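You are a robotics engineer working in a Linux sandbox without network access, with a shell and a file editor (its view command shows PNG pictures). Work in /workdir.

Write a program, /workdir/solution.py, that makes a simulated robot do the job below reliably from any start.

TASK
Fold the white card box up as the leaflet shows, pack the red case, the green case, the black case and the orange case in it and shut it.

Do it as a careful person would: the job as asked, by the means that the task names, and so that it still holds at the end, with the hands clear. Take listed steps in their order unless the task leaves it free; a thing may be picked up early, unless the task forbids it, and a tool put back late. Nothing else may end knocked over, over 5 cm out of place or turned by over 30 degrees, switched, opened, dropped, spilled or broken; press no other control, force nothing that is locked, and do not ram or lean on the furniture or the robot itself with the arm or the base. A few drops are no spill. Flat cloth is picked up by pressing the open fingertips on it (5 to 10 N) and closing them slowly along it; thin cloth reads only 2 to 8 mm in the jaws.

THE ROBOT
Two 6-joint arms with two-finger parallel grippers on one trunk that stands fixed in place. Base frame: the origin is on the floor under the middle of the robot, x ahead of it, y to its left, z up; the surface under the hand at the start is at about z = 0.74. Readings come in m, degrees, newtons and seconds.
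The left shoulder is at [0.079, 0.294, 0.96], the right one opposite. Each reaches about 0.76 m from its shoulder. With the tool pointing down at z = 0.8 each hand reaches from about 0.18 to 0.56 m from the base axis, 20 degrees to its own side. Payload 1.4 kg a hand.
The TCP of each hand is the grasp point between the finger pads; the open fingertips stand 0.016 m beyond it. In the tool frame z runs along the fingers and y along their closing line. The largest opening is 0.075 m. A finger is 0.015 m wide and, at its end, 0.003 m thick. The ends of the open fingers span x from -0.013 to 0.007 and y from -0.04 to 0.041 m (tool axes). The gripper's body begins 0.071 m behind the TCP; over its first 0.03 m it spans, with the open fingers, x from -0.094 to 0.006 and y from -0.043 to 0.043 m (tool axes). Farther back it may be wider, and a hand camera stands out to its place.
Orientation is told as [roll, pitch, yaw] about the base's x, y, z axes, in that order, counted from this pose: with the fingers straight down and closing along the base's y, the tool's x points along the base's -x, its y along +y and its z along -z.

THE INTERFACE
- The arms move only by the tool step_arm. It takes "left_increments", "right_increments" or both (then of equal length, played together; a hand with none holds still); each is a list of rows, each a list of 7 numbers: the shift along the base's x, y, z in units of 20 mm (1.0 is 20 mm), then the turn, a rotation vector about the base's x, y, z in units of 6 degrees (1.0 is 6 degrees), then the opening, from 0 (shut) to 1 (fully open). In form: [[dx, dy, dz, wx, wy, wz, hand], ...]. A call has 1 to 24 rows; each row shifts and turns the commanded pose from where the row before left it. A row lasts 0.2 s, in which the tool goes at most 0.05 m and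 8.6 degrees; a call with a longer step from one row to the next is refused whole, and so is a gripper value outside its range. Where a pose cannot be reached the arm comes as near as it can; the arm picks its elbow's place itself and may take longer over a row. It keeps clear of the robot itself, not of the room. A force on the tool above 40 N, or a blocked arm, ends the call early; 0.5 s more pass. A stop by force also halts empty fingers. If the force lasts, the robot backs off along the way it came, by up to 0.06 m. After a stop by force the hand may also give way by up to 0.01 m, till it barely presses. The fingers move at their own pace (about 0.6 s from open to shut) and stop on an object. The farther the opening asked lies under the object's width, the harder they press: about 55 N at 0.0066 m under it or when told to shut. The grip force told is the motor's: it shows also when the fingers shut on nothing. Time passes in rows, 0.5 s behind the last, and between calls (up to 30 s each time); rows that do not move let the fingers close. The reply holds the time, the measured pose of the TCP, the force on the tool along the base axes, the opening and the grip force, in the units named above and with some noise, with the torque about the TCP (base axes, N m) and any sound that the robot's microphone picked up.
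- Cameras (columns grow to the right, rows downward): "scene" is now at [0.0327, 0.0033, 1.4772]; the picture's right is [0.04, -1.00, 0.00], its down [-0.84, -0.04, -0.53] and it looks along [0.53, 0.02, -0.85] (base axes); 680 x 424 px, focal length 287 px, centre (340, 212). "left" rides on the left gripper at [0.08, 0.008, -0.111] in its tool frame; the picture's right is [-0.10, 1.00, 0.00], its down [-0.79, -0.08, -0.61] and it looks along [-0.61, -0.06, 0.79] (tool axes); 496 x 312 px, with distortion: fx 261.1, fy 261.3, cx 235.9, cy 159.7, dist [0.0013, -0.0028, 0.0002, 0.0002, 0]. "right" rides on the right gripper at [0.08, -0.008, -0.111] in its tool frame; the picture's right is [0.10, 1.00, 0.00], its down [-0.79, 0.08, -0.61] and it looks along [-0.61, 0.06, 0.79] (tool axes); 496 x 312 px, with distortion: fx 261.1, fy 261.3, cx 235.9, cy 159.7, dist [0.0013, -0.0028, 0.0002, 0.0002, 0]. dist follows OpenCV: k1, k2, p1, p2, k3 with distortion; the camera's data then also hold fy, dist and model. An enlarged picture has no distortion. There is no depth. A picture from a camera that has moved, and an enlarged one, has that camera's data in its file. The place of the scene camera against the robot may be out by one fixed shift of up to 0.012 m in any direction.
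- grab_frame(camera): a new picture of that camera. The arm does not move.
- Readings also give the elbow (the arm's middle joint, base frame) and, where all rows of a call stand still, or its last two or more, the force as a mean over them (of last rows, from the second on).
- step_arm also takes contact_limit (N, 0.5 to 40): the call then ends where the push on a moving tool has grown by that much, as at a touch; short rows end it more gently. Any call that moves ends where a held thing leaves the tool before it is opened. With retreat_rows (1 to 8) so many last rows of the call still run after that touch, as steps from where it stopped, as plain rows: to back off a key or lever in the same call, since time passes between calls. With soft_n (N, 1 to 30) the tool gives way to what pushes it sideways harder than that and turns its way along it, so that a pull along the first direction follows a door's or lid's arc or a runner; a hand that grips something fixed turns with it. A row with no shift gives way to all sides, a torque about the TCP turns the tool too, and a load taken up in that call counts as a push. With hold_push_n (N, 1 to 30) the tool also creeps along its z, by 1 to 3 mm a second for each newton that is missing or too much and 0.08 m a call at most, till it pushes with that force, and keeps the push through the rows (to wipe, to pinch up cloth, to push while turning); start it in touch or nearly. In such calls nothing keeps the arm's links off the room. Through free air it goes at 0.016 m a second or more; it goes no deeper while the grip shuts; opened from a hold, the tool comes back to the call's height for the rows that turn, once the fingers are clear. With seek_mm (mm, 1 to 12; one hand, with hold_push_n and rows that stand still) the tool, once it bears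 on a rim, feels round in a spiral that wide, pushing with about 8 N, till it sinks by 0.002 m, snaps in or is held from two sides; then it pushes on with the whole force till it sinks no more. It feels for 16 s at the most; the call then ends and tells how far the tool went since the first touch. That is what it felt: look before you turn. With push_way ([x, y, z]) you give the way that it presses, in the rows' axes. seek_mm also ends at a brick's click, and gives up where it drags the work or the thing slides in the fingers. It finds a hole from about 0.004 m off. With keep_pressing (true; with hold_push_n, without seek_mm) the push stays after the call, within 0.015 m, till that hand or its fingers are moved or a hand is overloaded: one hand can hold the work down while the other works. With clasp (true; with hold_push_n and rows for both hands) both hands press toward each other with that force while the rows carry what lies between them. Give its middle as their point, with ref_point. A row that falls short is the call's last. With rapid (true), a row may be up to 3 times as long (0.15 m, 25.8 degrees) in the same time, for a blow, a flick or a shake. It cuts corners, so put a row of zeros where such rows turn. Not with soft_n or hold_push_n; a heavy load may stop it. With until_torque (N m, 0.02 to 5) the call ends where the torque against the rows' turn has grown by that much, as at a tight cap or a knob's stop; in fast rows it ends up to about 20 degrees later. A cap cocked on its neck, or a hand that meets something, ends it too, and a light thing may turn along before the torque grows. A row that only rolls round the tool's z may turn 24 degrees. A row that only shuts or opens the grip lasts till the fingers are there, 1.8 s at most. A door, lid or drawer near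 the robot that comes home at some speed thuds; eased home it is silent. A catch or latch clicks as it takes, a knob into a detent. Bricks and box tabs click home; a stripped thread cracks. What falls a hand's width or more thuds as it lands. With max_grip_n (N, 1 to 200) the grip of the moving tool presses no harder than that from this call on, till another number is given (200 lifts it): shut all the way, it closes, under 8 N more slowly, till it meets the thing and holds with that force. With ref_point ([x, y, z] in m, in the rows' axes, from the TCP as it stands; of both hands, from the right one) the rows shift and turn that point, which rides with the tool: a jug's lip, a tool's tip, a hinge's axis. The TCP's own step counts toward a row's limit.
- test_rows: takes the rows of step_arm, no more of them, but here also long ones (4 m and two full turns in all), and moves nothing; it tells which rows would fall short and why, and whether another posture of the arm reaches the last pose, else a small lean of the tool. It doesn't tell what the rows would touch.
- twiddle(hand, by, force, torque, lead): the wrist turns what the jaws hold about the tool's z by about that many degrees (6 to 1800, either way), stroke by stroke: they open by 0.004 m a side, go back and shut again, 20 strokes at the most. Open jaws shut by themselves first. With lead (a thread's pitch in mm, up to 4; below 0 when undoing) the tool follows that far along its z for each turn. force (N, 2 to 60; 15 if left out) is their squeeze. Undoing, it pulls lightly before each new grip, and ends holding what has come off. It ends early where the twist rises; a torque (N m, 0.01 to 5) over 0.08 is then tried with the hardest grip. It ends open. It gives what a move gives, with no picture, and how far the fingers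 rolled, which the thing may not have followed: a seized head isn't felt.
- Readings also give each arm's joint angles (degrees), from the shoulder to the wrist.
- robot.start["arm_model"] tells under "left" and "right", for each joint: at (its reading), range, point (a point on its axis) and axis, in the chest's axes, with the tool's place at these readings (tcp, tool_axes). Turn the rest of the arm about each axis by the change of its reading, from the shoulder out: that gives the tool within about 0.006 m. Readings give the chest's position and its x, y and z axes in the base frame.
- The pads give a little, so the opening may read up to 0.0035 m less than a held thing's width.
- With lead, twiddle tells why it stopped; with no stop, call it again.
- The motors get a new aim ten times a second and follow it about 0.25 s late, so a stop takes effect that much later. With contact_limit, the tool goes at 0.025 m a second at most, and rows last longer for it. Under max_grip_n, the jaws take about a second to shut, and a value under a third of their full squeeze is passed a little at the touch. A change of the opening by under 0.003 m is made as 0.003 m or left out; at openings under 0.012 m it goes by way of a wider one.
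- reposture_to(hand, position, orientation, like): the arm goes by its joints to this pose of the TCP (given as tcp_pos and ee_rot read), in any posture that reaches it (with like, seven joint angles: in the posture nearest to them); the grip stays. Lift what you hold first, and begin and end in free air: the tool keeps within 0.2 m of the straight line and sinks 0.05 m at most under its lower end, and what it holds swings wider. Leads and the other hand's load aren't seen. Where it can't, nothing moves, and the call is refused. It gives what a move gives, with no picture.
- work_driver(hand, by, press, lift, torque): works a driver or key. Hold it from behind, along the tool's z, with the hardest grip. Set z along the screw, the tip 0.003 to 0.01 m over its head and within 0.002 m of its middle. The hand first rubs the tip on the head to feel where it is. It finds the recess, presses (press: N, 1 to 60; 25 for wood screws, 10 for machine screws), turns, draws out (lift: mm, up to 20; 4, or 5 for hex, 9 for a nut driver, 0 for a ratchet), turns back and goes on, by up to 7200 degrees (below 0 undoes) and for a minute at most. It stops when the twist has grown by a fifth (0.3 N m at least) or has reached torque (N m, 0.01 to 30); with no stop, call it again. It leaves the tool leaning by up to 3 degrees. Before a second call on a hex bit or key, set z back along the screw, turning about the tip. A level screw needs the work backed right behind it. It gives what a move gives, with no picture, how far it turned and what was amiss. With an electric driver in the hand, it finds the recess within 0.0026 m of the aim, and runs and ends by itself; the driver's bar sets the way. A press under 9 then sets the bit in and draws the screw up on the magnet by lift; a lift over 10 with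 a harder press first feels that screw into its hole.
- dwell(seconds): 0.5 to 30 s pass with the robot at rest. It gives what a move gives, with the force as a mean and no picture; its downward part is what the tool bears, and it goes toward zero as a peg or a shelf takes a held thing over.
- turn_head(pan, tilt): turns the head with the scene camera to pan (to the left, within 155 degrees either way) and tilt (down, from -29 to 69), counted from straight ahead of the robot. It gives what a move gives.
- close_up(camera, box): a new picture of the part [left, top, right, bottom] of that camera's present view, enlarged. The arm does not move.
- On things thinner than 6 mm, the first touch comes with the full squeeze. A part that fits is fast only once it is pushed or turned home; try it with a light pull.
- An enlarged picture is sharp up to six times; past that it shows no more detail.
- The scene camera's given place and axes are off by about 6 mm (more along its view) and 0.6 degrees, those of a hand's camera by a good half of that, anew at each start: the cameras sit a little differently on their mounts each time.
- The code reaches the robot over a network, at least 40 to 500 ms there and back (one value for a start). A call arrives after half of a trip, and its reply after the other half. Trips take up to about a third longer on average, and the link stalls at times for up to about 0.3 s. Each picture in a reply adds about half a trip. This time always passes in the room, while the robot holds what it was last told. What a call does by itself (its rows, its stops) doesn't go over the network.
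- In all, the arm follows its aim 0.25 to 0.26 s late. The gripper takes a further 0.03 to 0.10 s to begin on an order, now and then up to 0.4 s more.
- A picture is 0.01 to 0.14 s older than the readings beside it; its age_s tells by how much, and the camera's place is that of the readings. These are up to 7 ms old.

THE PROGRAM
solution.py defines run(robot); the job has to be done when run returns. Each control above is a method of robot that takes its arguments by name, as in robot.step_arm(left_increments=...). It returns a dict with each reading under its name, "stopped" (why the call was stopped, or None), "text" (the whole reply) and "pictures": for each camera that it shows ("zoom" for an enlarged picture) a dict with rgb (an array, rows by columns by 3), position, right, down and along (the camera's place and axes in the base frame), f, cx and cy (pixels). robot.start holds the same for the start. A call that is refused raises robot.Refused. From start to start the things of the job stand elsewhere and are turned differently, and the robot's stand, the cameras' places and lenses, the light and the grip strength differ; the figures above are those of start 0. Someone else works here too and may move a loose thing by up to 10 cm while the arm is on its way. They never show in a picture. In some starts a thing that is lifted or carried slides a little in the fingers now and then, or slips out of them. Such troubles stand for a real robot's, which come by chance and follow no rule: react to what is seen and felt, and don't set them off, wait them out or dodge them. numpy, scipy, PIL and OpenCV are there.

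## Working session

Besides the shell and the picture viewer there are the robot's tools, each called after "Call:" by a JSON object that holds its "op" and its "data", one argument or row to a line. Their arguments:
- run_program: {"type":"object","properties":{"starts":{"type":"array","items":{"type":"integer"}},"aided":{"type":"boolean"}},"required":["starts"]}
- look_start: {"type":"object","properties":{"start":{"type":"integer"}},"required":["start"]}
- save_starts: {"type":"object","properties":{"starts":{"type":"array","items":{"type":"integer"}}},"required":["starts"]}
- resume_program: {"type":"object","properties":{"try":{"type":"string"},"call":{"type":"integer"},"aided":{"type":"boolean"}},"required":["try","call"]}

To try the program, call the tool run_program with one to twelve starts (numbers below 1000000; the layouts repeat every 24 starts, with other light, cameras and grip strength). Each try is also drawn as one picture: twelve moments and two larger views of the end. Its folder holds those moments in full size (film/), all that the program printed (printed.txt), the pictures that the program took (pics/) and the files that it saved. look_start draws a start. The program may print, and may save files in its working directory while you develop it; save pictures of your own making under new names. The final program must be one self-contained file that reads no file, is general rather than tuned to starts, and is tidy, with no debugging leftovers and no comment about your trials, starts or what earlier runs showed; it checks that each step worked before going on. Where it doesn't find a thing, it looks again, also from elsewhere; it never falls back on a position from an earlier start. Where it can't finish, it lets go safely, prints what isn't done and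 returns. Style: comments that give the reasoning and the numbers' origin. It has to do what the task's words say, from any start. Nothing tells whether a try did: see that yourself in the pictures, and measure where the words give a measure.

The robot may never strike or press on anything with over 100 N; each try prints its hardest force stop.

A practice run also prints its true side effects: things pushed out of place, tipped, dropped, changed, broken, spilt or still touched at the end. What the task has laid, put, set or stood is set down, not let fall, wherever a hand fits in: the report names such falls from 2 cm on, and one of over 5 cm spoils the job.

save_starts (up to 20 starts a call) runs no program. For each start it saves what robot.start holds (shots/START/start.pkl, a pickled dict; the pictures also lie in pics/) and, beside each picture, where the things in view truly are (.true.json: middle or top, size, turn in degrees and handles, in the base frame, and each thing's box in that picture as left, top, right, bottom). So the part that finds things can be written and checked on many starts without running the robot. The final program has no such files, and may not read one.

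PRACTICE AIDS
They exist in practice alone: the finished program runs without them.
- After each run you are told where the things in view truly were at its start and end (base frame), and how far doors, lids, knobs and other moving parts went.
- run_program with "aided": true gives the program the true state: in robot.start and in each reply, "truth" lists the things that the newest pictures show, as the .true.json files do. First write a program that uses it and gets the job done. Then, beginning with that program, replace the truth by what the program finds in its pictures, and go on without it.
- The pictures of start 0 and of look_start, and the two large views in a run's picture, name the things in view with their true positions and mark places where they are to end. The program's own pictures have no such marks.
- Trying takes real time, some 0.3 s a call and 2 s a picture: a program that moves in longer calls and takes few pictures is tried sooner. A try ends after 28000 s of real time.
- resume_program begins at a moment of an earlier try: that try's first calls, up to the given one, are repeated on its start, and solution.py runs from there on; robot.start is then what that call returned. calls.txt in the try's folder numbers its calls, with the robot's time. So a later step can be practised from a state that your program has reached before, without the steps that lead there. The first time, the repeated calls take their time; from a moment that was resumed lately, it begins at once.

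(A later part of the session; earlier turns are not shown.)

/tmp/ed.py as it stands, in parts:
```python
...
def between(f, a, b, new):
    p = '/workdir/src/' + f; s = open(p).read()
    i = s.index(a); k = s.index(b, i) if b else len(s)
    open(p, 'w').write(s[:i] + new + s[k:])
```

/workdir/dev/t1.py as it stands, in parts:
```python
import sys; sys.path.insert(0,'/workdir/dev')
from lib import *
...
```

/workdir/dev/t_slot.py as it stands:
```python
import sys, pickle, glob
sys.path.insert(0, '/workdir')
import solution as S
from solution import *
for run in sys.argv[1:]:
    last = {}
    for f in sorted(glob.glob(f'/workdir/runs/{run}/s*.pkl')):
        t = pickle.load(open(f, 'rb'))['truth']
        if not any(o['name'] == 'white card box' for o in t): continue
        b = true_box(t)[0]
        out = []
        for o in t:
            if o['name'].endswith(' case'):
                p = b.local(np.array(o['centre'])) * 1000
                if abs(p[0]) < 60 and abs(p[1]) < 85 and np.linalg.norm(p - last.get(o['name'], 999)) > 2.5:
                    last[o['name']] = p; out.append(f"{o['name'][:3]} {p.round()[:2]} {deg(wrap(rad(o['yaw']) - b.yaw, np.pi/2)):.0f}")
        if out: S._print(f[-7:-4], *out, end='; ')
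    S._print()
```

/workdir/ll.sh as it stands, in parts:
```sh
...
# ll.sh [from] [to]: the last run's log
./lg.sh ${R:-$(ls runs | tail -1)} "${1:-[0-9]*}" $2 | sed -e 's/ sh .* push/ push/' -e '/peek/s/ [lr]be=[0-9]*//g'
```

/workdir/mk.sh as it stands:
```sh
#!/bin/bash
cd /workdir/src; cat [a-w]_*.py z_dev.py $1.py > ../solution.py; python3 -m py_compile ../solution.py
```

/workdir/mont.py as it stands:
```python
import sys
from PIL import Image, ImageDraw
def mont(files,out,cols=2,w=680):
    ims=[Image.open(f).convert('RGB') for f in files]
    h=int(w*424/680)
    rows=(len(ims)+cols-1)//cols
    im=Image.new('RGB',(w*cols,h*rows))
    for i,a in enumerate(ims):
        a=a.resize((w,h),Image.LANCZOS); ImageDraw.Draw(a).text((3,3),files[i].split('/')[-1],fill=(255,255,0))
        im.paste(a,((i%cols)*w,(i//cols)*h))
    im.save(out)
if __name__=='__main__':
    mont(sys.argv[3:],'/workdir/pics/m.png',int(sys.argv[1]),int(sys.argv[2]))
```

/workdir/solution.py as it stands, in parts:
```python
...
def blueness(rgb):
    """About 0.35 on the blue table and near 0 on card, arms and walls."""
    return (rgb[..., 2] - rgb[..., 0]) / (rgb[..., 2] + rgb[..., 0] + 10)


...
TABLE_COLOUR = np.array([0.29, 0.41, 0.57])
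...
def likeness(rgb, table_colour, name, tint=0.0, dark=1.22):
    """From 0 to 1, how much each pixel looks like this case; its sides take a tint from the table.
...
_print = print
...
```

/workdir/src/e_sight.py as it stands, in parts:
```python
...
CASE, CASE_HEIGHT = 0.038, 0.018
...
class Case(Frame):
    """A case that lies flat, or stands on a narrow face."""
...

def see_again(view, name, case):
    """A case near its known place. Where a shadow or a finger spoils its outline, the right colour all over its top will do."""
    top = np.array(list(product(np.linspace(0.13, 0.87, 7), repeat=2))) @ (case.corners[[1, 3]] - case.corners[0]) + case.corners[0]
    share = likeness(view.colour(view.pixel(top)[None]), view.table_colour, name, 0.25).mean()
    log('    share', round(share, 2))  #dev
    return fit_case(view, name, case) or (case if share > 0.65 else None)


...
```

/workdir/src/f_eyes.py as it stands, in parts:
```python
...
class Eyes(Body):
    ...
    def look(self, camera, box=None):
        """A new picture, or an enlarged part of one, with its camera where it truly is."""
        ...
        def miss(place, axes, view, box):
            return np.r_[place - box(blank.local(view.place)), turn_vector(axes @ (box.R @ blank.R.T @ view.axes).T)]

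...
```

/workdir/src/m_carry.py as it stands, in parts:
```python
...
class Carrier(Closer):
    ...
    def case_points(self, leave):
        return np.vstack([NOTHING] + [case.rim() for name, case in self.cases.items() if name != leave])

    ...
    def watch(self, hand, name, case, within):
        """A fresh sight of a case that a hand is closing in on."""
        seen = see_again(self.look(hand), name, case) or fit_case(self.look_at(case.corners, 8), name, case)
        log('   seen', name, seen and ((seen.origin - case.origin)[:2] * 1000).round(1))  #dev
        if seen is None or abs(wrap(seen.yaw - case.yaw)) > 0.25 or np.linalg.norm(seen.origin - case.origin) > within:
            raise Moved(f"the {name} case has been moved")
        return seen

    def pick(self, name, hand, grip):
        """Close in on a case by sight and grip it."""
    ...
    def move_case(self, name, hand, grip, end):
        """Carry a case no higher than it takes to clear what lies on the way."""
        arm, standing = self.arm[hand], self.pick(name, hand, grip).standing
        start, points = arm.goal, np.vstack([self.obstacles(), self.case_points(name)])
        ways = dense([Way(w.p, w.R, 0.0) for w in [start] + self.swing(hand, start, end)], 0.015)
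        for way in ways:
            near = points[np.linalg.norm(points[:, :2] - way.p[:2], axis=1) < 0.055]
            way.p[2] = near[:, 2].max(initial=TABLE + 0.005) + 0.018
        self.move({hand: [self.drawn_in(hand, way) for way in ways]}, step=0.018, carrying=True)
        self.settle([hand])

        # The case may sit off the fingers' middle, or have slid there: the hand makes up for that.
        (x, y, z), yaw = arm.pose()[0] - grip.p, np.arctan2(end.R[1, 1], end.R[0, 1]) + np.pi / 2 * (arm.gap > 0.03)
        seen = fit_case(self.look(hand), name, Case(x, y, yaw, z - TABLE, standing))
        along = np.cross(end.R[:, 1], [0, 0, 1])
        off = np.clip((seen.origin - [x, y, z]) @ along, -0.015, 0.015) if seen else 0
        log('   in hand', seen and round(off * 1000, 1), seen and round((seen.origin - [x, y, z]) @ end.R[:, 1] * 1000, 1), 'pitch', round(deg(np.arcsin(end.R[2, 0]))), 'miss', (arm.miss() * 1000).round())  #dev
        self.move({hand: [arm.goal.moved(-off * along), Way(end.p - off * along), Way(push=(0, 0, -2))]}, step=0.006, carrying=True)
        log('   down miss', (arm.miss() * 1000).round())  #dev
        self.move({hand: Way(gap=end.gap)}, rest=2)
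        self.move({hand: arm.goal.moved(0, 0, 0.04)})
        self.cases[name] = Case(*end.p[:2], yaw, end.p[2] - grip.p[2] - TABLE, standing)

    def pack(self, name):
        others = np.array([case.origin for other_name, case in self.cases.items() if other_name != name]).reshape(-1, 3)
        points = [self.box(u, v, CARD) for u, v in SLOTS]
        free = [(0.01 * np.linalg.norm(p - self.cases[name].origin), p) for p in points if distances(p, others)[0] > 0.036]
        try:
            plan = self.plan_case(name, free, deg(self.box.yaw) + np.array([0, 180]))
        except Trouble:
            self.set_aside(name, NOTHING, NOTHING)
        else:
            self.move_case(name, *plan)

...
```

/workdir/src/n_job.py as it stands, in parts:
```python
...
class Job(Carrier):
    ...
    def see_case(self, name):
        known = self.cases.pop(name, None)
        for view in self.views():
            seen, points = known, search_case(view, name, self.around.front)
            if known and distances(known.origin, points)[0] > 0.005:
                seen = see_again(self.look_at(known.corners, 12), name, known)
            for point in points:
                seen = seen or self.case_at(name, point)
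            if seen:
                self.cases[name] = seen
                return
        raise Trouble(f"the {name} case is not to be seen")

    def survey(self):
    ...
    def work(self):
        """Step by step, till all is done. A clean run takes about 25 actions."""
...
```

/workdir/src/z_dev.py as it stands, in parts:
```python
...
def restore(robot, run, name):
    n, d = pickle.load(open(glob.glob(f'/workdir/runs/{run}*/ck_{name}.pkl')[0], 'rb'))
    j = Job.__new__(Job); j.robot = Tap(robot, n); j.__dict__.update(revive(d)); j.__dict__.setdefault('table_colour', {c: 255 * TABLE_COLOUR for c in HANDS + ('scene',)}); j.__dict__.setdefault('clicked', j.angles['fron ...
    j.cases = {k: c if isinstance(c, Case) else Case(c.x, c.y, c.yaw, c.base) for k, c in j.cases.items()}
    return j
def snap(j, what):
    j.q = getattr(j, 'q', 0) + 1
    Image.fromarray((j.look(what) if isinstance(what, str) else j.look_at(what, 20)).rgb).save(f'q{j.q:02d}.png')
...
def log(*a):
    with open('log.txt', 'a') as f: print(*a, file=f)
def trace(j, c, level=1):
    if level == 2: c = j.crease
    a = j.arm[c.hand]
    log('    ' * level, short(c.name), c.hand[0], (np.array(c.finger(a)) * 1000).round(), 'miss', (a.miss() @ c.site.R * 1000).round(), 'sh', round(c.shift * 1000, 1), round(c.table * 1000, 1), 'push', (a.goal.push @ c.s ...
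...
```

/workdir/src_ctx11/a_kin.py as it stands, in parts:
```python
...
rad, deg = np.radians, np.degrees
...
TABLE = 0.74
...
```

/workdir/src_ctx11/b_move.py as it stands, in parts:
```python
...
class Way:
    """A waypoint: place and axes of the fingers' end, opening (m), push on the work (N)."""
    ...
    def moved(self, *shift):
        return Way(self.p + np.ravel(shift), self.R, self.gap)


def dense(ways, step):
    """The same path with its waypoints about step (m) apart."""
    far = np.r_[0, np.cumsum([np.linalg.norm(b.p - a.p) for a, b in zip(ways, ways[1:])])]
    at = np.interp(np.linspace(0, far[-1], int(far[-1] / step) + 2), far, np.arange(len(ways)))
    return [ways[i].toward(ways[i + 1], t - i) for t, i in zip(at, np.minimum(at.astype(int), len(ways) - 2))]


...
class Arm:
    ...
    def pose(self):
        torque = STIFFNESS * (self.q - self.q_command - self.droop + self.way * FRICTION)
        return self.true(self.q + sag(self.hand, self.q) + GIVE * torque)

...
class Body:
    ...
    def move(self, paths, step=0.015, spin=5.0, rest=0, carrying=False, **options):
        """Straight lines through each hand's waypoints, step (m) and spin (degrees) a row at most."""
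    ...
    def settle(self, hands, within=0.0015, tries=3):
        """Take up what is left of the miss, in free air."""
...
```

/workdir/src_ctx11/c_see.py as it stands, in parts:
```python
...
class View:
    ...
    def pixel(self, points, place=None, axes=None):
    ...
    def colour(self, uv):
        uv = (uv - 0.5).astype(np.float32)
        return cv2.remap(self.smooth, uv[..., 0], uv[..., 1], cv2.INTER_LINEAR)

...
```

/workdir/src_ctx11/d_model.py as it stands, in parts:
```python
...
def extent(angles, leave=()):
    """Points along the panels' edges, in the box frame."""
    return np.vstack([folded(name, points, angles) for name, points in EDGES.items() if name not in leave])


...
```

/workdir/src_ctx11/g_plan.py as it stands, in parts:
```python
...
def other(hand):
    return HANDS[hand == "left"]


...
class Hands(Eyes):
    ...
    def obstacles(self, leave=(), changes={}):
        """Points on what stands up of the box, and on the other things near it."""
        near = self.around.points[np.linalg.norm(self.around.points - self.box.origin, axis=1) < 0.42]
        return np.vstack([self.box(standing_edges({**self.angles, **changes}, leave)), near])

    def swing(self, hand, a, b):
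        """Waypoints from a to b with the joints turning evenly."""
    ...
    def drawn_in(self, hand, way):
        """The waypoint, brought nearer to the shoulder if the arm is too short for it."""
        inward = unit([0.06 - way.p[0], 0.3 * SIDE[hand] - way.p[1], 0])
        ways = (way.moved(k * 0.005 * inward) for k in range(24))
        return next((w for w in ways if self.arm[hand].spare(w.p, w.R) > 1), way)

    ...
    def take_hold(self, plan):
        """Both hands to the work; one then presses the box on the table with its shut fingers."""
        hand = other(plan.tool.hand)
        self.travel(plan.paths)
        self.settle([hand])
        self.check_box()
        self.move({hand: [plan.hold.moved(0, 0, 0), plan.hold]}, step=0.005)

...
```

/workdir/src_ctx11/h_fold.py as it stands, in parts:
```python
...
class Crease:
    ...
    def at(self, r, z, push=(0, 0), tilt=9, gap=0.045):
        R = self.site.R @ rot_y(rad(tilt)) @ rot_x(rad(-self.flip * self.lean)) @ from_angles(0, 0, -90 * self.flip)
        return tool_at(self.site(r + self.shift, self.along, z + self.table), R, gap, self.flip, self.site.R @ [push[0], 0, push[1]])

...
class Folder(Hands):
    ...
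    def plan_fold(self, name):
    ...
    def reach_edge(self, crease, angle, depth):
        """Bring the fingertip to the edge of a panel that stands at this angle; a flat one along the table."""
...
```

View /workdir/pics/m.png

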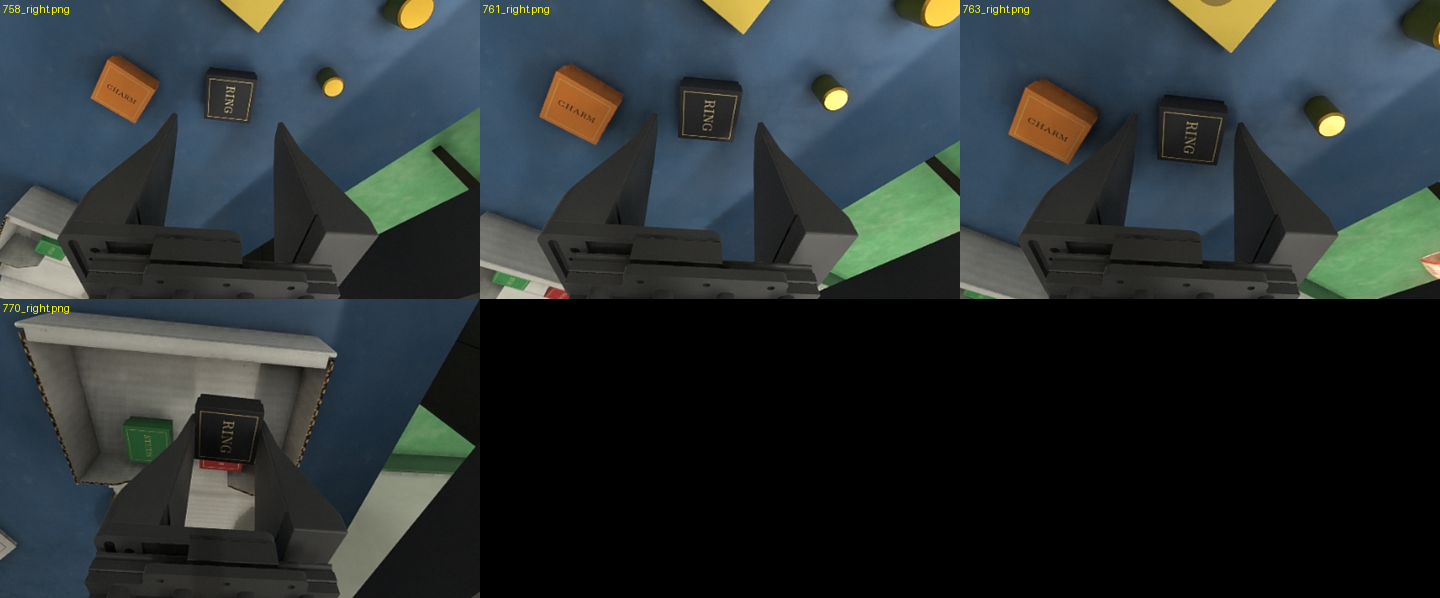

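```bash
cd /workdir && python3 - <<'E'
import sys; sys.path.insert(0,'/workdir')
from solution import *
import solution as S
from PIL import Image
ims=[]
for n in ('763','781','786','788'):
    rgb=np.array(Image.open(f'/workdir/runs/100_start6/pics/{n}_right.png').convert('RGB')); sm=cv2.GaussianBlur(rgb.astype(np.float32),(0,0),.7)
    tab=sm[(blueness(sm)>0.2)&(sm[...,2]>sm[...,1])]; tc=np.median(tab,0)
    b=sm/tc*TABLE_COLOUR; tot=b.sum(-1)
    S._print(n,len(tab),tc)
    L=np.dstack([likeness(sm,tc,'black',.25,.79),likeness(sm,tc,'black',.25,1.22),likeness(sm,tc,'black',.25,1.0)])
    ims.append(np.vstack([rgb[40:220,110:350],(L*255).astype(np.uint8)[40:220,110:350]]))
Image.fromarray(np.hstack(ims)).resize((1440,540)).save('/workdir/pics/m.png')
E
```

```text
763 76790 [51.94 72.1  90.66]
781 58633 [43.96 61.93 77.94]
786 55241 [44.98 63.44 79.93]
788 60738 [43.93 61.78 77.76]
```

View /workdir/pics/m.png

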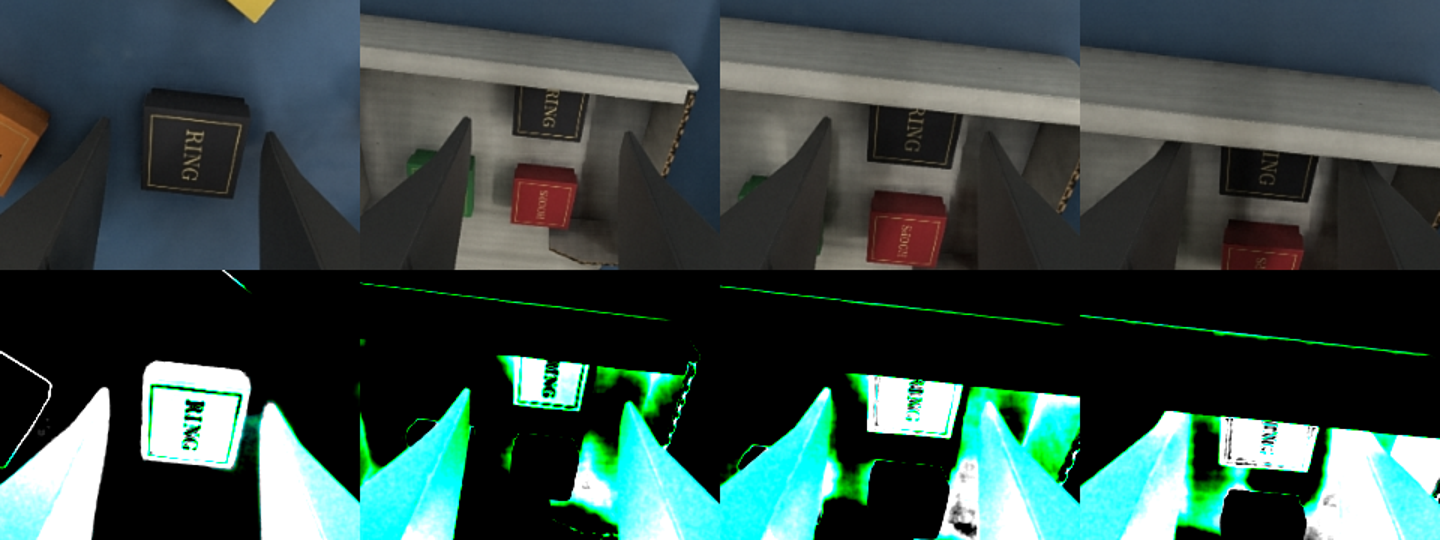

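```bash
cd /workdir && python3 - <<'E'
import sys; sys.path.insert(0,'/workdir/dev'); from ed import *
sub('e_sight.py','''def see_again(view, name, case):
    """A case near its known place. Where a shadow or a finger spoils its outline, the right colour all over its top will do."""''','''def see_again(view, name, case, least):
    """A case near its known place. Where a wall or a finger spoils its outline, the right colour on this share of its top will do."""''')
sub('e_sight.py','(case if share > 0.65 else None)\n','''(case if share > least else None)


def top_edge(view, name, start, along):
    """How far the top of a case reaches from a point on it, along a level line that leads away from the camera."""
    steps = np.arange(0, 0.04, 0.001)
    points = start + np.outer(steps, along) + np.outer([-0.006, 0, 0.006], np.cross(along, [0, 0, 1]))[:, None]
    like = likeness(view.colour(view.pixel(points)), view.table_colour, name, 0.25, 1.0)
    return steps[np.cumsum(like.mean(0) - 0.2).argmax()] if like.mean() > 0.05 else None
''')
sub('n_job.py','name, known)','name, known, 0.65)')
sub('m_carry.py','see_again(self.look(hand), name, case)','see_again(self.look(hand), name, case, 0.3)')
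between('m_carry.py','        arm, standing = self.arm[hand], self.pick','    def pack(','''        arm, case = self.arm[hand], self.pick(name, hand, grip)
        height = arm.pose()[0][2] - case.origin[2]      # of the fingers' end above the case's underside
        start, points = arm.goal, np.vstack([self.obstacles(), self.case_points(name)])
        ways = dense([Way(w.p, w.R, 0.0) for w in [start] + self.swing(hand, start, end)], 0.015)
        for way in ways:
            near = points[np.linalg.norm(points[:, :2] - way.p[:2], axis=1) < 0.055]
            way.p[2] = near[:, 2].max(initial=TABLE + 0.005) + 0.012 + height
        self.move({hand: [self.drawn_in(hand, way) for way in ways]}, step=0.018, carrying=True)
        log('   came', (arm.miss() * 1000).round(), deg(arm.q - arm.q_aim), 'droop', deg(arm.droop))  #dev
        self.settle([hand])

        # The case may sit off the fingers' middle, or have slid there: the hand makes up for that.
        along = np.cross(end.R[:, 1], [0, 0, 1])
        edge = top_edge(self.look(hand), name, arm.pose()[0] + [0, 0, CASE_HEIGHT - height], along)
        off = 0 if edge is None or case.standing else np.clip(edge - CASE / 2, -0.015, 0.015)
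        log('   in hand', round(off * 1000, 1), 'height', round(height * 1000, 1), 'pitch', round(deg(np.arcsin(end.R[2, 0]))), 'miss', (arm.miss() * 1000).round())  #dev
        down = Way(end.p - off * along + [0, 0, height - grip.p[2]])
        self.move({hand: [arm.goal.moved(-off * along), down, Way(push=(0, 0, -2))]}, step=0.006, carrying=True)
        log('   down miss', (arm.miss() * 1000).round(), deg(arm.q - arm.q_aim), arm.way, arm.force)  #dev
        self.move({hand: Way(gap=end.gap)}, rest=2)
        self.move({hand: arm.goal.moved(0, 0, 0.04)})
        yaw = np.arctan2(end.R[1, 1], end.R[0, 1]) + np.pi / 2 * wide
        self.cases[name] = Case(*end.p[:2], yaw, end.p[2] - grip.p[2] - TABLE, case.standing)

''')
sub('m_carry.py','''        height = arm.pose()[0][2] - case.origin[2]      # of the fingers' end above the case's underside
''','''        height = arm.pose()[0][2] - case.origin[2]      # of the fingers' end above the case's underside
        yaw = np.arctan2(end.R[1, 1], end.R[0, 1]) + np.pi / 2 * (arm.gap > 0.03)
''')
sub('m_carry.py','''        yaw = np.arctan2(end.R[1, 1], end.R[0, 1]) + np.pi / 2 * wide
''','')
E
cat > src/x1.py <<'E'
def run(robot):
    global PEEK, STOP
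    STOP = lambda j, steps: steps[0] == 'lid' or j.tries[steps[0]] > 2
    j = restore(robot, '100_start6', 22)
    try: j.work()
    except Stop: pass
PEEK = ('front wall', 'back wall')
E
./mk.sh x1; sed -n '/^P15/,/^P19/p' runs/100_start8/log.txt | sed -e 's/ sh .* push/ push/' | cut -c1-140
```

```text
P15 call 446 t 794 cpu 42: ['right wing'] 0
  plan 0.0281 left {'flip': -1, 'lean': 0}
  check 0.0
     rw l [39.  3.] miss [ 5. -1. -0.] push [-11.6   1.6] gap 46.2
     rw l [38.  6.] miss [ 4. -0.  0.] push [-11.8   1.4] gap 46.2
     rw l [38.  7.] miss [ 5. -1. -2.] push [-11.9   0.2] gap 46.2
     rw l [38.  8.] miss [ 5. -1. -3.] push [-11.9   0.2] gap 46.2
     rw l [38.  8.] miss [ 5. -1. -3.] push [-11.9   0.6] gap 46.2
     rw l [38.  9.] miss [ 5. -1. -2.] push [-11.9   1.1] gap 46.2
     rw l [38.  9.] miss [ 5. -1. -3.] push [-11.8   1.1] gap 46.2
     rw l [38. 10.] miss [ 6. -1. -3.] push [-11.8   1.4] gap 46.2
     rw l [37. 11.] miss [ 5. -1. -2.] push [-11.8   1.8] gap 46.2
     rw l [37. 12.] miss [ 6. -1. -2.] push [-11.7   1.5] gap 46.2
     rw l [36. 14.] miss [ 5. -1. -1.] push [-11.7   1.6] gap 46.2
     rw l [35. 17.] miss [ 3. -1.  2.] push [-11.6   1.5] gap 45.9
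         rw l [33.  2.] miss [ 0. -0. -3.] push [-5.3 -0.5] gap 45.6
         rw l [33.  3.] miss [ 1. -0. -2.] push [-6.  -0.2] gap 45.6
         rw l [33.  4.] miss [ 0. -1. -1.] push [-6.4  0.1] gap 45.6
         rw l [32.  8.] miss [ 1. -0. -0.] push [-6.4  0.6] gap 45.6
         rw l [31. 12.] miss [ 1. -0. -0.] push [-6.2  1. ] gap 45.6
         rw l [29. 15.] miss [ 2. -0. -1.] push [-6.   1.2] gap 45.6
         rw l [27. 18.] miss [ 2. -0. -1.] push [-5.6  1.2] gap 45.6
         rw l [24. 21.] miss [ 2. -0. -0.] push [-5.4  1.4] gap 45.6
         rw l [21. 23.] miss [ 2. -0.  0.] push [-5.4  1.4] gap 45.6
         rw l [12. 28.] miss [-3. -0.  4.] push [-6.2  0.4] gap 45.6
         rw l [-10.  25.] miss [-17.   0.   3.] push [-6.4 -0.2] gap 45.2
         rw l [-21.  20.] miss [-9.  1. -0.] push [-3.6 -2.4] gap 45.2
         rw l [-26.  14.] miss [-6.  1.  2.] push [-2.1 -2.2] gap 44.9
         rw l [-27.  10.] miss [-6.  2.  2.] push [-1.6 -2.3] gap 44.9
     rw l [-30.   5.] miss [-7.  1.  1.] push [-2.9 -8.8] gap 44.9
 s17 (0.3777, 0.0215, 90.1) [0.7 1.5 0.1] [0. 0.] fw=90 wt=90 iw=90 ls=90 lfe=90 lbe=92 rs=90 rfe=90 rbe=92 rw=96
P16 call 496 t 874 cpu 44: ['left wing'] 0
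  plan 0.0248 right {'flip': 1, 'lean': 24}
  check 0.0
     lw r [31.  2.] miss [-3.  9. -1.] push [-11.6   1.6] gap 46.6
     lw r [31.  3.] miss [-3.  9. -3.] push [-11.7   1.7] gap 46.6
!! Trying again: a move was cut short: right hand out of reach, approached as far as the arm can: row 1 (row 1: the arm would meet the other
 s18 (0.3814, 0.0221, 84.8) [ 0.4  2.1 -0.2] [0. 0.] fw=90 wt=90 iw=90 ls=90 lfe=90 lbe=92 lw=5/0 rs=90 rfe=90 rbe=92 rw=95
P17 call 520 t 929 cpu 46: ['left wing'] 1
  plan 0.0258 left {'flip': 1, 'lean': 0}
  check 0.0
     lw l [-104.   49.] miss [-136.   -2.   53.] push [-11.6   1.6] gap 44.9
!! Trying again: the finger slipped off the left wing
 s19 (0.3812, 0.0218, 84.8) [ 0.2  1.8 -0.2] [0. 0.] fw=90 wt=90 iw=90 ls=90 lfe=90 lbe=92 lw=3/0 rs=90 rfe=90 rbe=92 rw=95
P18 call 547 t 992 cpu 48: ['left wing'] 2
  plan 0.0258 left {'flip': 1, 'lean': 0}
  check 0.0
     lw l [-100.   53.] miss [-132.   -1.   56.] push [-11.6   1.6] gap 44.9
!! Trying again: the finger slipped off the left wing
 s20 (0.3810, 0.0210, 84.8) [ 1.   2.  -0.2] [0. 0.] fw=90 wt=90 iw=90 ls=90 lfe=90 lbe=92 lw=3/0 rs=90 rfe=90 rbe=92 rw=95
P19 call 573 t 1055 cpu 50: ['left wing'] 3
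```

Call:
{"op": "resume_program", "data": {
  "try": "100_start6",
  "call": 707,
  "aided": true
}}

```text
start 6: the program ran to its end; ended at 1197 s after 49 calls; force stops 0; side effects: none; picture: runs/101_start6/film.png
truly, at the start (base frame, m): white card box middle [0.385, 0.009, 0.741], turned -116.0 degrees; red case middle [0.24, 0.2, 0.749], turned -63.0 degrees; white card box inside top [0.387, 0.009, 0.743], turned -116.0 degrees; green case middle [0.502, 0.263, 0.749], turned 145.0 degrees; black case middle [0.341, -0.274, 0.749], turned 121.0 degrees; orange case middle [0.313, -0.19, 0.749], turned 151.0 degrees; white card box right back ear middle [0.413, -0.123, 0.741], turned to 0.0 degrees (shut 90.0, open 0.0); white card box right side middle [0.339, -0.088, 0.741], turned to 0.0 degrees (shut 90.0, open 0.0); white card box left front ear middle [0.355, 0.144, 0.741], turned to -0.0 degrees (shut 90.0, open 0.0); white card box right lid wing middle [0.491, -0.149, 0.741], turned to 0.0 degrees (shut 90.0, open 0.0); white card box wall top middle [0.288, 0.056, 0.741], turned to -0.0 degrees (shut 90.0, open 0.0); white card box inner wall middle [0.266, 0.067, 0.741], turned to 0.0 degrees (shut 90.0, open 0.0); white card box front wall middle [0.31, 0.045, 0.741], turned to -0.0 degrees (shut 90.0, open 0.0); white card box right front ear middle [0.262, -0.051, 0.741], turned to -0.0 degrees (shut 90.0, open 0.0); slim brass core middle [0.29, -0.33, 0.751], turned -90.0 degrees; white card box left side middle [0.432, 0.107, 0.741], turned to 0.0 degrees (shut 90.0, open 0.0)
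truly, at the end (base frame, m): white card box middle [0.362, 0.018, 0.742], turned -2.0 degrees; red case middle [0.334, 0.053, 0.752], turned -92.0 degrees; white card box inside top [0.362, 0.02, 0.743], turned -2.0 degrees; green case middle [0.397, 0.049, 0.752], turned 88.0 degrees; black case middle [0.332, -0.003, 0.752], turned 88.0 degrees; orange case middle [0.392, -0.008, 0.752], turned -92.0 degrees; stout brass core middle [0.29, -0.39, 0.751], turned -90.0 degrees; slim brass core middle [0.29, -0.33, 0.751], turned -90.0 degrees; pressure plate middle [0.275, -0.5, 0.744], turned -90.0 degrees; yellow mould half middle [0.38, -0.36, 0.748], turned -90.0 degrees; mould clamp middle [0.41, -0.5, 0.776], turned -90.0 degrees; brass sprue bush middle [0.47, -0.36, 0.762], turned -90.0 degrees; white card box lid flap middle [0.369, 0.248, 0.754], turned to 45.4 degrees (shut 90.0, open 0.0); bush block middle [0.47, -0.36, 0.75], turned -90.0 degrees; white card box left lid wing middle [0.286, 0.184, 0.757], turned to 91.6 degrees (shut 90.0, open 0.0); thumb nut middle [0.29, -0.615, 0.747], turned -90.0 degrees
truly, parts that move: white card box right back ear turns from 90 (shut) to 0 (open) degrees: 0 at the start, 0 to 172 on the way, 91.5 at the end; white card box right side turns from 90 (shut) to 0 (open) degrees: 0 at the start, 0 to 129.3 on the way, 88.6 at the end; white card box left front ear turns from 90 (shut) to 0 (open) degrees: -0 at the start, -0 to 135.9 on the way, 89.5 at the end; white card box right lid wing turns from 90 (shut) to 0 (open) degrees: 0 at the start, 0 to 172 on the way, 93.4 at the end; white card box wall top turns from 90 (shut) to 0 (open) degrees: -0 at the start, -0 to 97.8 on the way, 80.8 at the end;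 white card box inner wall turns from 90 (shut) to 0 (open) degrees: 0 at the start, 0 to 110.6 on the way, 98.1 at the end; white card box front wall turns from 90 (shut) to 0 (open) degrees: -0 at the start, -0 to 90.5 on the way, 89.4 at the end; white card box right front ear turns from 90 (shut) to 0 (open) degrees: -0 at the start, -0 to 136.4 on the way, 89.5 at the end
```

```bash
cd /workdir && grep -E '^P|came|in hand|down|!!' runs/101_start6/log.txt | cut -c1-200; python3 dev/t_slot.py 101_start6
```

```text
P23 call 709 t 0 cpu 2: ['black'] 0
   came [  3. -12.   4.] [-0.72 -1.93  2.67 -0.69  1.31 -0.52] droop [-0.43  2.21 -2.24 -0.55  1.2  -0.22]
   in hand -2.0 height 6.0 pitch 0 miss [1. 0. 1.]
   down miss [ 0. -7.  4.] [-0.39 -1.26  1.48 -0.15  0.38 -0.28] [ 1.  1.  1. -1. -1.  1.] [-0.7  0.3  4.2]
P24 call 731 t 1159 cpu 3: ['orange'] 0
   came [  6. -11.   7.] [-1.3  -2.61  3.09 -1.37  0.3  -1.15] droop [ 0.02  3.06 -3.02 -0.13  1.59  0.25]
   in hand -2.0 height 12.8 pitch 0 miss [0. 0. 1.]
   down miss [ 1. -8.  3.] [-0.72 -1.86  2.88 -1.43  0.09 -0.48] [ 1.  1.  1. -1. -1.  1.] [-1.  -1.3  0.1]
P25 call 756 t 1195 cpu 4: ['lid'] 0
s24 red [34. 29.] -0 gre [ 32. -34.] -0; s25 bla [-22.  29.] -0; s26 ora [-25. -31.] -0; 
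```

```bash
cd /workdir && f(){ sed -n "/^P$2 /,/^P$3 /p" runs/100_start$1/log.txt | sed -e 's/ sh \([^ ]*\) \([^ ]*\) push/ t\2 p/' -e 's/ gap.*//' -e 's/fw=90.*lfe=90//' -e 's/miss/m/' -e 's/  */ /g' -e 's/\. / /g' -e 's/\.\]/]/g' | grep -v check | cut -c1-110 | awk '/^ (lw|flap|rw) /{n++; if(n<=5||n%4==0) printf "%s;", substr($0,5); next} {n=0; print}'; }; f 0 15 17; f 1 15 16; f 3 14 15; f 5 14 18; f 6 18 19; f 9 16 20
```

```text
P15 call 478 t 697 cpu 42: ['left wing'] 0
 plan 0.0183 left {'flip': 1, 'lean': 0}
l [39 2] m [ 5 -8 -2] t-0.3 p [-11.6 1.6];l [39 3] m [ 5 -9 -2] t-0.3 p [-11.7 1.8];l [39 5] m [ 5 -9 -2] t-0.3 p [-11.8 2 ];l [39 5] m [ 5 -8 -3] t-0.3 p [-11.9 1.8];l [38 5] m [ 5 -8 -3] t-0.3 p [-11.9 2 ];l [38 7] m [ 5 -9 -2] t-0.3 p [-11.9 3.1];l [38 9] m [ 5 -9 -2] t-0.3 p [-11.8 4.4];l [32 5] m [-1 -4 0] t-0.3 p [-5.4 -0.1];l [29 14] m [ 0 -4 -1] t-0.3 p [-5.7 1 ];l [24 23] m [ 2 -4 -1] t-0.3 p [-5.3 1.3];l [-6 32] m [-27 1 10] t-0.3 p [-7.6 2.5]; s17 (0.3801, 0.0320, 91.1) [2.1 0 0.1] [0 0] lbe=89 lw=48 rs=90 rfe=90 rbe=89 rw=93
P16 call 529 t 766 cpu 44: ['left wing'] 1
 plan 0.0202 left {'flip': 1, 'lean': 0}
l [19 16] m [-1 -0 0] t0.0 p [-1.3 -1.1];l [17 17] m [ 0 -0 -1] t0.0 p [-1.4 -0.9];l [10 20] m [-3 -1 0] t0.0 p [-2 -0.6];l [ 7 22] m [ 1 -1 -1] t0.0 p [-2.3 -0.5];l [ 4 23] m [ 1 -2 -1] t0.0 p [-3.3 -0.8];l [-7 21] m [ 1 -3 -2] t0.0 p [-4.7 -2.5];l [-17 12] m [ 3 -2 -1] t0.0 p [-3.6 -4.8]; s18 (0.3802, 0.0319, 90.9) [ 2.2 -0.1 -0.1] [0 0] lbe=89 lw=92 rs=90 rfe=90 rbe=89 rw=94
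P17 call 561 t 818 cpu 47: ['flap'] 0
P15 call 507 t 958 cpu 39: ['left wing'] 0
 plan 0.0202 left {'flip': 1, 'lean': 0}
l [39 1] m [ 5 -6 -3] t0.5 p [-11.6 1.6];l [39 3] m [ 5 -6 -2] t0.5 p [-11.6 2 ];l [39 3] m [ 5 -6 -3] t0.5 p [-11.8 2.2];l [39 3] m [ 5 -6 -3] t0.5 p [-11.8 2.8];l [39 4] m [ 5 -6 -2] t0.5 p [-11.8 3.1];l [38 6] m [ 5 -6 -3] t0.5 p [-11.9 3.7];l [38 9] m [ 5 -6 -3] t0.5 p [-11.8 4.3];l [32 3] m [-1 -3 -2] t0.5 p [-5.4 -0.1];l [30 12] m [ 1 -3 -3] t0.5 p [-6.2 1.3];l [29 17] m [ 2 -4 -1] t0.5 p [-7.2 2 ];l [ 7 31] m [-15 -1 8] t0.5 p [-7.4 2.4]; s17 (0.4223, 0.0286, 89.3) [0.3 0.6 0.3] [0 0] lbe=93 lw=47 rs=90 rfe=90 rbe=93 rw=95
P16 call 561 t 1050 cpu 41: ['left wing'] 1
P14 call 448 t 777 cpu 35: ['left wing'] 0
 plan 0.0252 left {'flip': 1, 'lean': 0}
l [40 3] m [ 6 -4 -0] t-0.4 p [-11.6 1.6];l [40 6] m [ 7 -4 -1] t-0.4 p [-11.8 1.3];l [40 8] m [ 6 -3 -1] t-0.4 p [-11.9 0.7];l [39 8] m [ 6 -3 -3] t-0.4 p [-11.9 0.1];l [39 9] m [ 6 -3 -3] t-0.4 p [-11.9 0.6];l [39 12] m [ 7 -3 -1] t-0.4 p [-11.8 1.1];l [32 6] m [-1 -1 1] t-0.4 p [-5.4 -0.1];l [26 19] m [-0 -0 0] t-0.4 p [-4.3 0.2];l [23 24] m [ 5 -1 -1] t-0.4 p [-4.1 0.4];l [-12 30] m [-26 2 8] t-0.4 p [-7.3 -0.1]; s16 (0.3775, 0.0217, 89.3) [ 0.5 0.7 -0.7] [0 0] lbe=92 lw=50 rs=90 rfe=90 rbe=91 rw=94
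P15 call 498 t 855 cpu 37: ['left wing'] 1
P14 call 459 t 694 cpu 37: ['left wing'] 0
 plan 0.0254 left {'flip': 1, 'lean': 0}
l [39 3] m [ 5 -3 -1] t-0.5 p [-11.6 1.6];l [38 5] m [ 5 -3 -1] t-0.5 p [-11.8 1.5];l [38 7] m [ 5 -3 -1] t-0.5 p [-11.9 1 ];l [38 8] m [ 5 -3 -2] t-0.5 p [-11.9 0.5];l [37 9] m [ 4 -3 -2] t-0.5 p [-11.9 0.6];!! Trying again: the finger slipped off the left wing
 s16 (0.3780, 0.0161, 89.2) [0 1.1 0.2] [0 0] lbe=90 lw=3/0 rs=90 rfe=90 rbe=90 rw=94
P15 call 489 t 751 cpu 39: ['left wing'] 1
 plan 0.0254 left {'flip': 1, 'lean': 0}
l [39 2] m [ 5 -3 -1] t-0.3 p [-11.6 1.6];l [39 5] m [ 5 -3 -0] t-0.3 p [-11.7 1.6];l [38 8] m [ 5 -3 -1] t-0.3 p [-11.9 0.7];l [38 9] m [ 5 -3 -2] t-0.3 p [-11.9 0.2];l [-87 63] m [-116 16 60] t-0.3 p [-11.8 -0.2];!! Trying again: the finger slipped off the left wing
 s17 (0.3779, 0.0158, 89.2) [-0.1 0.8 0.2] [0 0] lbe=90 lw=3/0 rs=90 rfe=90 rbe=90 rw=94
P16 call 517 t 805 cpu 41: ['left wing'] 2
 plan 0.0254 left {'flip': 1, 'lean': 0}
l [39 3] m [ 5 -3 0] t-0.5 p [-11.6 1.6];l [39 6] m [ 5 -3 -0] t-0.5 p [-11.8 1.2];l [38 8] m [ 5 -2 -2] t-0.5 p [-11.9 0.2];l [-66 49] m [-97 13 46] t-0.5 p [-11.9 0.1];!! Trying again: the finger slipped off the left wing
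 s18 (0.3777, 0.0156, 89.2) [-0.3 1.6 0.2] [0 0] lbe=90 lw=3/0 rs=90 rfe=90 rbe=90 rw=94
P17 call 543 t 857 cpu 43: ['left wing'] 3
 plan 0.0254 left {'flip': 1, 'lean': 0}
l [38 3] m [ 3 -3 -1] t-0.5 p [-11.6 1.6];l [38 5] m [ 4 -3 -1] t-0.5 p [-11.8 1.5];l [37 7] m [ 4 -3 -1] t-0.5 p [-11.9 0.8];l [37 8] m [ 4 -3 -2] t-0.5 p [-11.9 0.3];l [36 9] m [ 3 -3 -2] t-0.5 p [-11.9 0.2];l [35 13] m [ 3 -3 -0] t-0.5 p [-11.8 0.6];l [32 8] m [-0 -1 -0] t-0.5 p [-5.4 0.2];l [24 21] m [-0 -1 0] t-0.5 p [-3.8 0.2];l [22 24] m [ 4 -1 -1] t-0.5 p [-4.7 0.4];l [-17 24] m [-8 1 2] t-0.5 p [-3.9 -2.1];l [-29 6] m [-7 2 2] t-0.5 p [-2.9 -8.8]; s19 (0.3781, 0.0153, 88.7) [ 0.1 1.3 -0.3] [0 0] lbe=90 lw=94 rs=90 rfe=90 rbe=90 rw=94
P18 call 594 t 929 cpu 45: ['flap'] 0
P18 call 598 t 947 cpu 51: ['flap'] 0
 plan 0.0271 left {'flip': 1, 'lean': 0}
p l [37 3] m [ 2 -0 0] t-1.9 p [-15.3 2.6];p l [35 7] m [ 1 -1 1] t-1.9 p [-15.7 2.3];p l [35 9] m [ 1 -1 -1] t-1.9 p [-15.8 0.5];p l [34 10] m [ 1 -1 -2] t-1.9 p [-15.8 -0.2];p l [34 10] m [ 1 -1 -3] t-1.9 p [-15.8 -0.4];p l [-33 26] m [-63 4 15] t-1.9 p [-15.7 -1.1];!! Trying again: the finger slipped off the flap
 s20 (0.3636, 0.0210, 87.8) [ 0.6 1 -0.2] [0 0] lbe=90 lw=94 rs=90 rfe=90 rbe=92 rw=94
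P19 call 628 t 998 cpu 53: ['flap'] 1
P16 call 490 t 722 cpu 43: ['left wing'] 0
 plan 0.0249 left {'flip': 1, 'lean': 0}
l [40 2] m [ 6 -1 -2] t0.2 p [-11.6 1.6];l [40 2] m [ 6 -1 -3] t0.2 p [-11.7 1.8];l [39 3] m [ 5 -1 -3] t0.2 p [-11.7 2.3];l [39 5] m [ 6 -0 -2] t0.2 p [-11.8 2.8];l [40 6] m [ 6 -1 -2] t0.2 p [-11.9 2.6];l [39 8] m [ 6 -0 -3] t0.2 p [-11.9 3.1];l [39 10] m [ 6 -0 -3] t0.2 p [-11.8 3.8];l [33 3] m [-0 0 -2] t0.2 p [-5.4 -0.1];l [32 11] m [ 1 -0 -2] t0.2 p [-7.2 1.7];l [33 11] m [ 2 0 -1] t0.2 p [-9 2.6];l [29 20] m [2 0 2] t0.2 p [-9.4 3.1]; s18 (0.4390, 0.0205, 77.0) [ 1 0.5 -0 ] [0 0] lbe=90 lw=42 rs=90 rfe=90 rbe=90 rw=93
P17 call 544 t 791 cpu 45: ['left wing'] 1
 plan 0.0251 left {'flip': 1, 'lean': 0}
l [17 12] m [-5 -0 -2] t0.0 p [-1.8 -1.3];l [12 16] m [-4 -1 -2] t0.0 p [-1.5 -0.6];l [ 7 18] m [-3 -0 -3] t0.0 p [-2.4 -0.7];l [ 6 19] m [ 0 -0 -4] t0.0 p [-2.8 -0.7];l [ 6 19] m [ 0 -0 -4] t0.0 p [-3 -0.6];l [ 6 20] m [-0 -0 -3] t0.0 p [-3.8 -0.3];l [ 0 20] m [ 2 -0 -4] t0.0 p [-5.6 -1.6];l [-8 16] m [ 4 -1 -5] t0.0 p [-6 -3.9];l [-16 5] m [ 7 -0 -0] t0.0 p [-2.9 -8.8]; s19 (0.4389, 0.0203, 76.9) [ 0.9 0.3 -0.1] [0 0] lbe=90 lw=96 rs=90 rfe=90 rbe=89 rw=94
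P18 call 583 t 847 cpu 46: ['flap'] 0
 plan 0.0274 left {'flip': 1, 'lean': 0}
p l [36 3] m [ 1 1 -0] t0.5 p [-15.3 2.6];p l [35 8] m [1 1 1] t0.5 p [-15.7 2.3];p l [35 8] m [ 2 1 -3] t0.5 p [-15.9 -0.1];p l [35 8] m [ 1 1 -3] t0.5 p [-15.9 0.5];p l [35 9] m [ 1 1 -3] t0.5 p [-15.9 1.1];p l [35 12] m [ 2 1 -2] t0.5 p [-15.8 1.6];p l [-13 5] m [-44 3 3] t0.5 p [-7.6 -1.5]; s20 (0.4389, 0.0201, 76.9) [ 0.9 0.1 -0.1] [0 0] lbe=90 lw=96 rs=90 rfe=90 rbe=89 rw=93
P19 call 614 t 896 cpu 48: ['flap'] 1
 plan 0.0274 left {'flip': 1, 'lean': 0}
p l [-4 13] m [-38 1 13] t0.7 p [-15.3 2.6];!! Trying again: the finger slipped off the flap
 s21 (0.4387, 0.0198, 76.9) [ 0.7 -0.2 -0.1] [0 0] lbe=90 lw=96 rs=90 rfe=90 rbe=89 rw=93
P20 call 637 t 936 cpu 50: ['red'] 0
```

```bash
cd /workdir && cat > src/x2.py <<'E'
def run(robot):
    j = restore(robot, '100_start8', 17)
    j.survey()
    plan = j.plan_fold('left wing'); c = plan.tool; h = c.hand; o = other(h)
    def show(tag):
        j.trace(c); a = j.arm[h]
        log(tag, 'q', deg(a.q).round(), 'cmd', deg(a.q_command).round(), 'tool z', (a.pose()[1][:, 2] @ c.site.R).round(3), 'F', a.force, 'holder miss', (j.arm[o].miss() * 1000).round(), j.arm[o].force)
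        j.q = getattr(j, 'q', 0) + 1
        Image.fromarray(j.look(h, (160, 90, 320, 190)).rgb).save(f'q{j.q:02d}.png')
    j.take_hold(plan)
    j.reach_edge(c, 0, 0); show('at edge')
    for f in (4, 8, 11.6):
        j.move({h: c.at(c.length, 0, (-f, -4))}); show(f)
    snap(j, j.box(extent(j.angles)))
    for up in (-2, 0, 1.6):
        j.move({h: c.at(c.length, 0, (-11.6, up))}); show(up)
E
./mk.sh x2
```

```text
(no output)
```

Call:
{"op": "resume_program", "data": {
  "try": "100_start8",
  "call": 520,
  "aided": true
}}

```text
start 8: the program ran to its end; ended at 972 s after 28 calls; force stops 0; side effects: order box lid is still touched; picture: runs/102_start8/film.png
truly, at the start (base frame, m): white card box middle [0.383, 0.071, 0.741], turned -93.0 degrees; red case middle [0.432, 0.297, 0.749], turned 67.0 degrees; white card box inside top [0.384, 0.071, 0.743], turned -93.0 degrees; green case middle [0.444, 0.22, 0.749], turned 71.0 degrees; black case middle [0.492, -0.145, 0.749], turned 139.0 degrees; orange case middle [0.415, -0.168, 0.749], turned 15.0 degrees; white card box left side middle [0.388, 0.179, 0.741], turned to 0.0 degrees (shut 90.0, open 0.0); white card box right front ear middle [0.292, -0.032, 0.741], turned to -0.0 degrees (shut 90.0, open 0.0); white card box right side middle [0.377, -0.037, 0.741], turned to 0.0 degrees (shut 90.0, open 0.0); white card box left front ear middle [0.303, 0.184, 0.741], turned to -0.0 degrees (shut 90.0, open 0.0); white card box left back ear middle [0.47, 0.175, 0.741], turned to 0.0 degrees (shut 90.0, open 0.0); white card box right back ear middle [0.46, -0.04, 0.741], turned to 0.0 degrees (shut 90.0, open 0.0); white card box front wall middle [0.299, 0.076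, 0.741], turned to -0.0 degrees (shut 90.0, open 0.0); white card box wall top middle [0.274, 0.077, 0.741], turned to -0.0 degrees (shut 90.0, open 0.0); white card box inner wall middle [0.25, 0.078, 0.741], turned to 0.0 degrees (shut 90.0, open 0.0); slim brass core middle [0.34, -0.28, 0.751], turned -90.0 degrees
truly, at the end (base frame, m): white card box middle [0.381, 0.02, 0.742], turned -5.0 degrees; red case middle [0.429, 0.389, 0.749], turned 45.0 degrees; white card box inside top [0.381, 0.022, 0.743], turned -5.0 degrees; green case middle [0.516, 0.327, 0.749], turned 90.0 degrees; black case middle [0.503, -0.212, 0.749], turned -180.0 degrees; white card box back wall middle [0.389, 0.103, 0.741], turned to -0.0 degrees (shut 90.0, open 0.0); white card box lid middle [0.396, 0.181, 0.741], turned to 0.0 degrees (shut 90.0, open 0.0); white card box right lid wing middle [0.477, 0.176, 0.757], turned to 94.1 degrees (shut 90.0, open 0.0); white card box right back ear middle [0.449, 0.072, 0.763], turned to 90.5 degrees (shut 90.0, open 0.0); white card box left back ear middle [0.324, 0.084, 0.763], turned to 91.2 degrees (shut 90.0, open 0.0); white card box lid flap middle [0.403, 0.254, 0.742], turned to 0.0 degrees (shut 90.0, open 0.0); white card box left lid wing middle [0.299, 0.193, 0.741], turned to 0.1 degrees (shut 90.0, open 0.0); white card box right side middle [0.467, 0.012, 0.763], turned to 88.6 degrees (shut 90.0, open 0.0); white card box left side middle [0.294, 0.028, 0.763], turned to 88.6 degrees (shut 90.0, open 0.0); white card box inner wall middle [0.376, -0.034, 0.764], turned to 96.7 degrees (shut 90.0, open 0.0); white card box wall top middle [0.375, -0.038, 0.785], turned to 82.2 degrees (shut 90.0, open 0.0)
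truly, parts that move: white card box left side turns from 90 (shut) to 0 (open) degrees: 0 at the start, 0 to 132.5 on the way, 88.6 at the end; white card box right front ear turns from 90 (shut) to 0 (open) degrees: -0 at the start, -0 to 145.7 on the way, 89.5 at the end; white card box right side turns from 90 (shut) to 0 (open) degrees: 0 at the start, 0 to 129 on the way, 88.6 at the end; white card box left front ear turns from 90 (shut) to 0 (open) degrees: -0 at the start, -0 to 137.2 on the way, 89.5 at the end; white card box left back ear turns from 90 (shut) to 0 (open) degrees: 0 at the start, 0 to 172 on the way, 91.2 at the end; white card box right back ear turns from 90 (shut) to 0 (open) degrees: 0 at the start, 0 to 172 on the way, 90.5 at the end; white card box front wall turns from 90 (shut) to 0 (open) degrees: -0 at the start, -0 to 90.5 on the way, 89.4 at the end; white card box wall top turns from 90 (shut) to 0 (open) degrees: -0 at the start, -0 to 97.9 on the way, 82.2 at the end
```

```bash
cd /workdir && cut -c1-200 runs/102_start8/log.txt | sed -e 's/  */ /g' -e 's/\. / /g'; python3 mont.py 4 400 runs/102_start8/q*.png
```

```text
 s19 (0.3813, 0.0220, 84.8) [ 0.3 2 -0.2] [0 0.] fw=90 wt=90 iw=90 ls=90 lfe=90 lbe=92 lw=4/0 rs=90 rfe=90 rbe=92 rw=95
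 plan 0.0258 left {'flip': 1, 'lean': 0}
 check 0.0
 lw l [5 1.] miss [-30 -8 -0.] sh 0.0 3.8 push [-3 -4.] gap 44.9
at edge q [ 13 21 136 17 93 93.] cmd [ 13 14 149 4 91 95.] tool z [-0.07 -0.07 -1 ] F [-1 0.7 0.8] holder miss [-8 -5 -5.] [ 0.3 2.7 23.3]
 lw l [-15 2.] miss [-49 -9 2.] sh 0.0 3.8 push [-4 -4.] gap 44.9
4 q [ 13 21 135 14 94 93.] cmd [ 13 13 149 2 92 96.] tool z [-0.14 -0.06 -0.99] F [-0.4 -0.6 0.3] holder miss [-8 -5 -5.] [ 1.4 2.1 21.8]
 lw l [-51 12.] miss [-85 -8 15.] sh 0.0 3.8 push [-8 -4.] gap 44.9
8 q [ 12 21 134 8 95 94.] cmd [ 13 13 148 -4 92 97.] tool z [-0.26 -0.06 -0.96] F [-0.1 0.8 -0.2] holder miss [-8 -5 -5.] [ 1.6 2 22 ]
 lw l [-87 27.] miss [-120 -7 32.] sh 0.0 3.8 push [-11.6 -4 ] gap 44.9
11.6 q [ 12 20 133 3 95 96.] cmd [ 12 12 147 -10 93 98.] tool z [-0.37 -0.06 -0.93] F [ 0.1 -0.8 -0.9] holder miss [-8 -5 -5.] [ 2.5 0.4 21.4]
 lw l [-93 32.] miss [-125 -6 37.] sh 0.0 3.8 push [-11.6 -2 ] gap 44.9
-2 q [ 12 19 133 2 95 96.] cmd [ 12 12 146 -11 93 98.] tool z [-0.39 -0.06 -0.92] F [ 0.9 0.2 -0.3] holder miss [-8 -5 -5.] [ 1.8 2.4 21.8]
 lw l [-98 36.] miss [-130 -5 42.] sh 0.0 3.8 push [-11.6 0 ] gap 44.9
0 q [ 12 19 133 1 95 96.] cmd [ 12 12 146 -11 92 98.] tool z [-0.41 -0.05 -0.91] F [-1.1 -0.1 -1.3] holder miss [-8 -5 -5.] [ 2.1 2.5 21.9]
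 lw l [-101 39.] miss [-133 -3 46.] sh 0.0 3.8 push [-11.6 1.6] gap 44.9
1.6 q [ 12 19 133 1 94 96.] cmd [ 12 11 146 -12 92 98.] tool z [-0.43 -0.03 -0.9 ] F [ 0.2 -0.5 -0.9] holder miss [-8 -5 -5.] [ 1.7 2.5 22.1]
```

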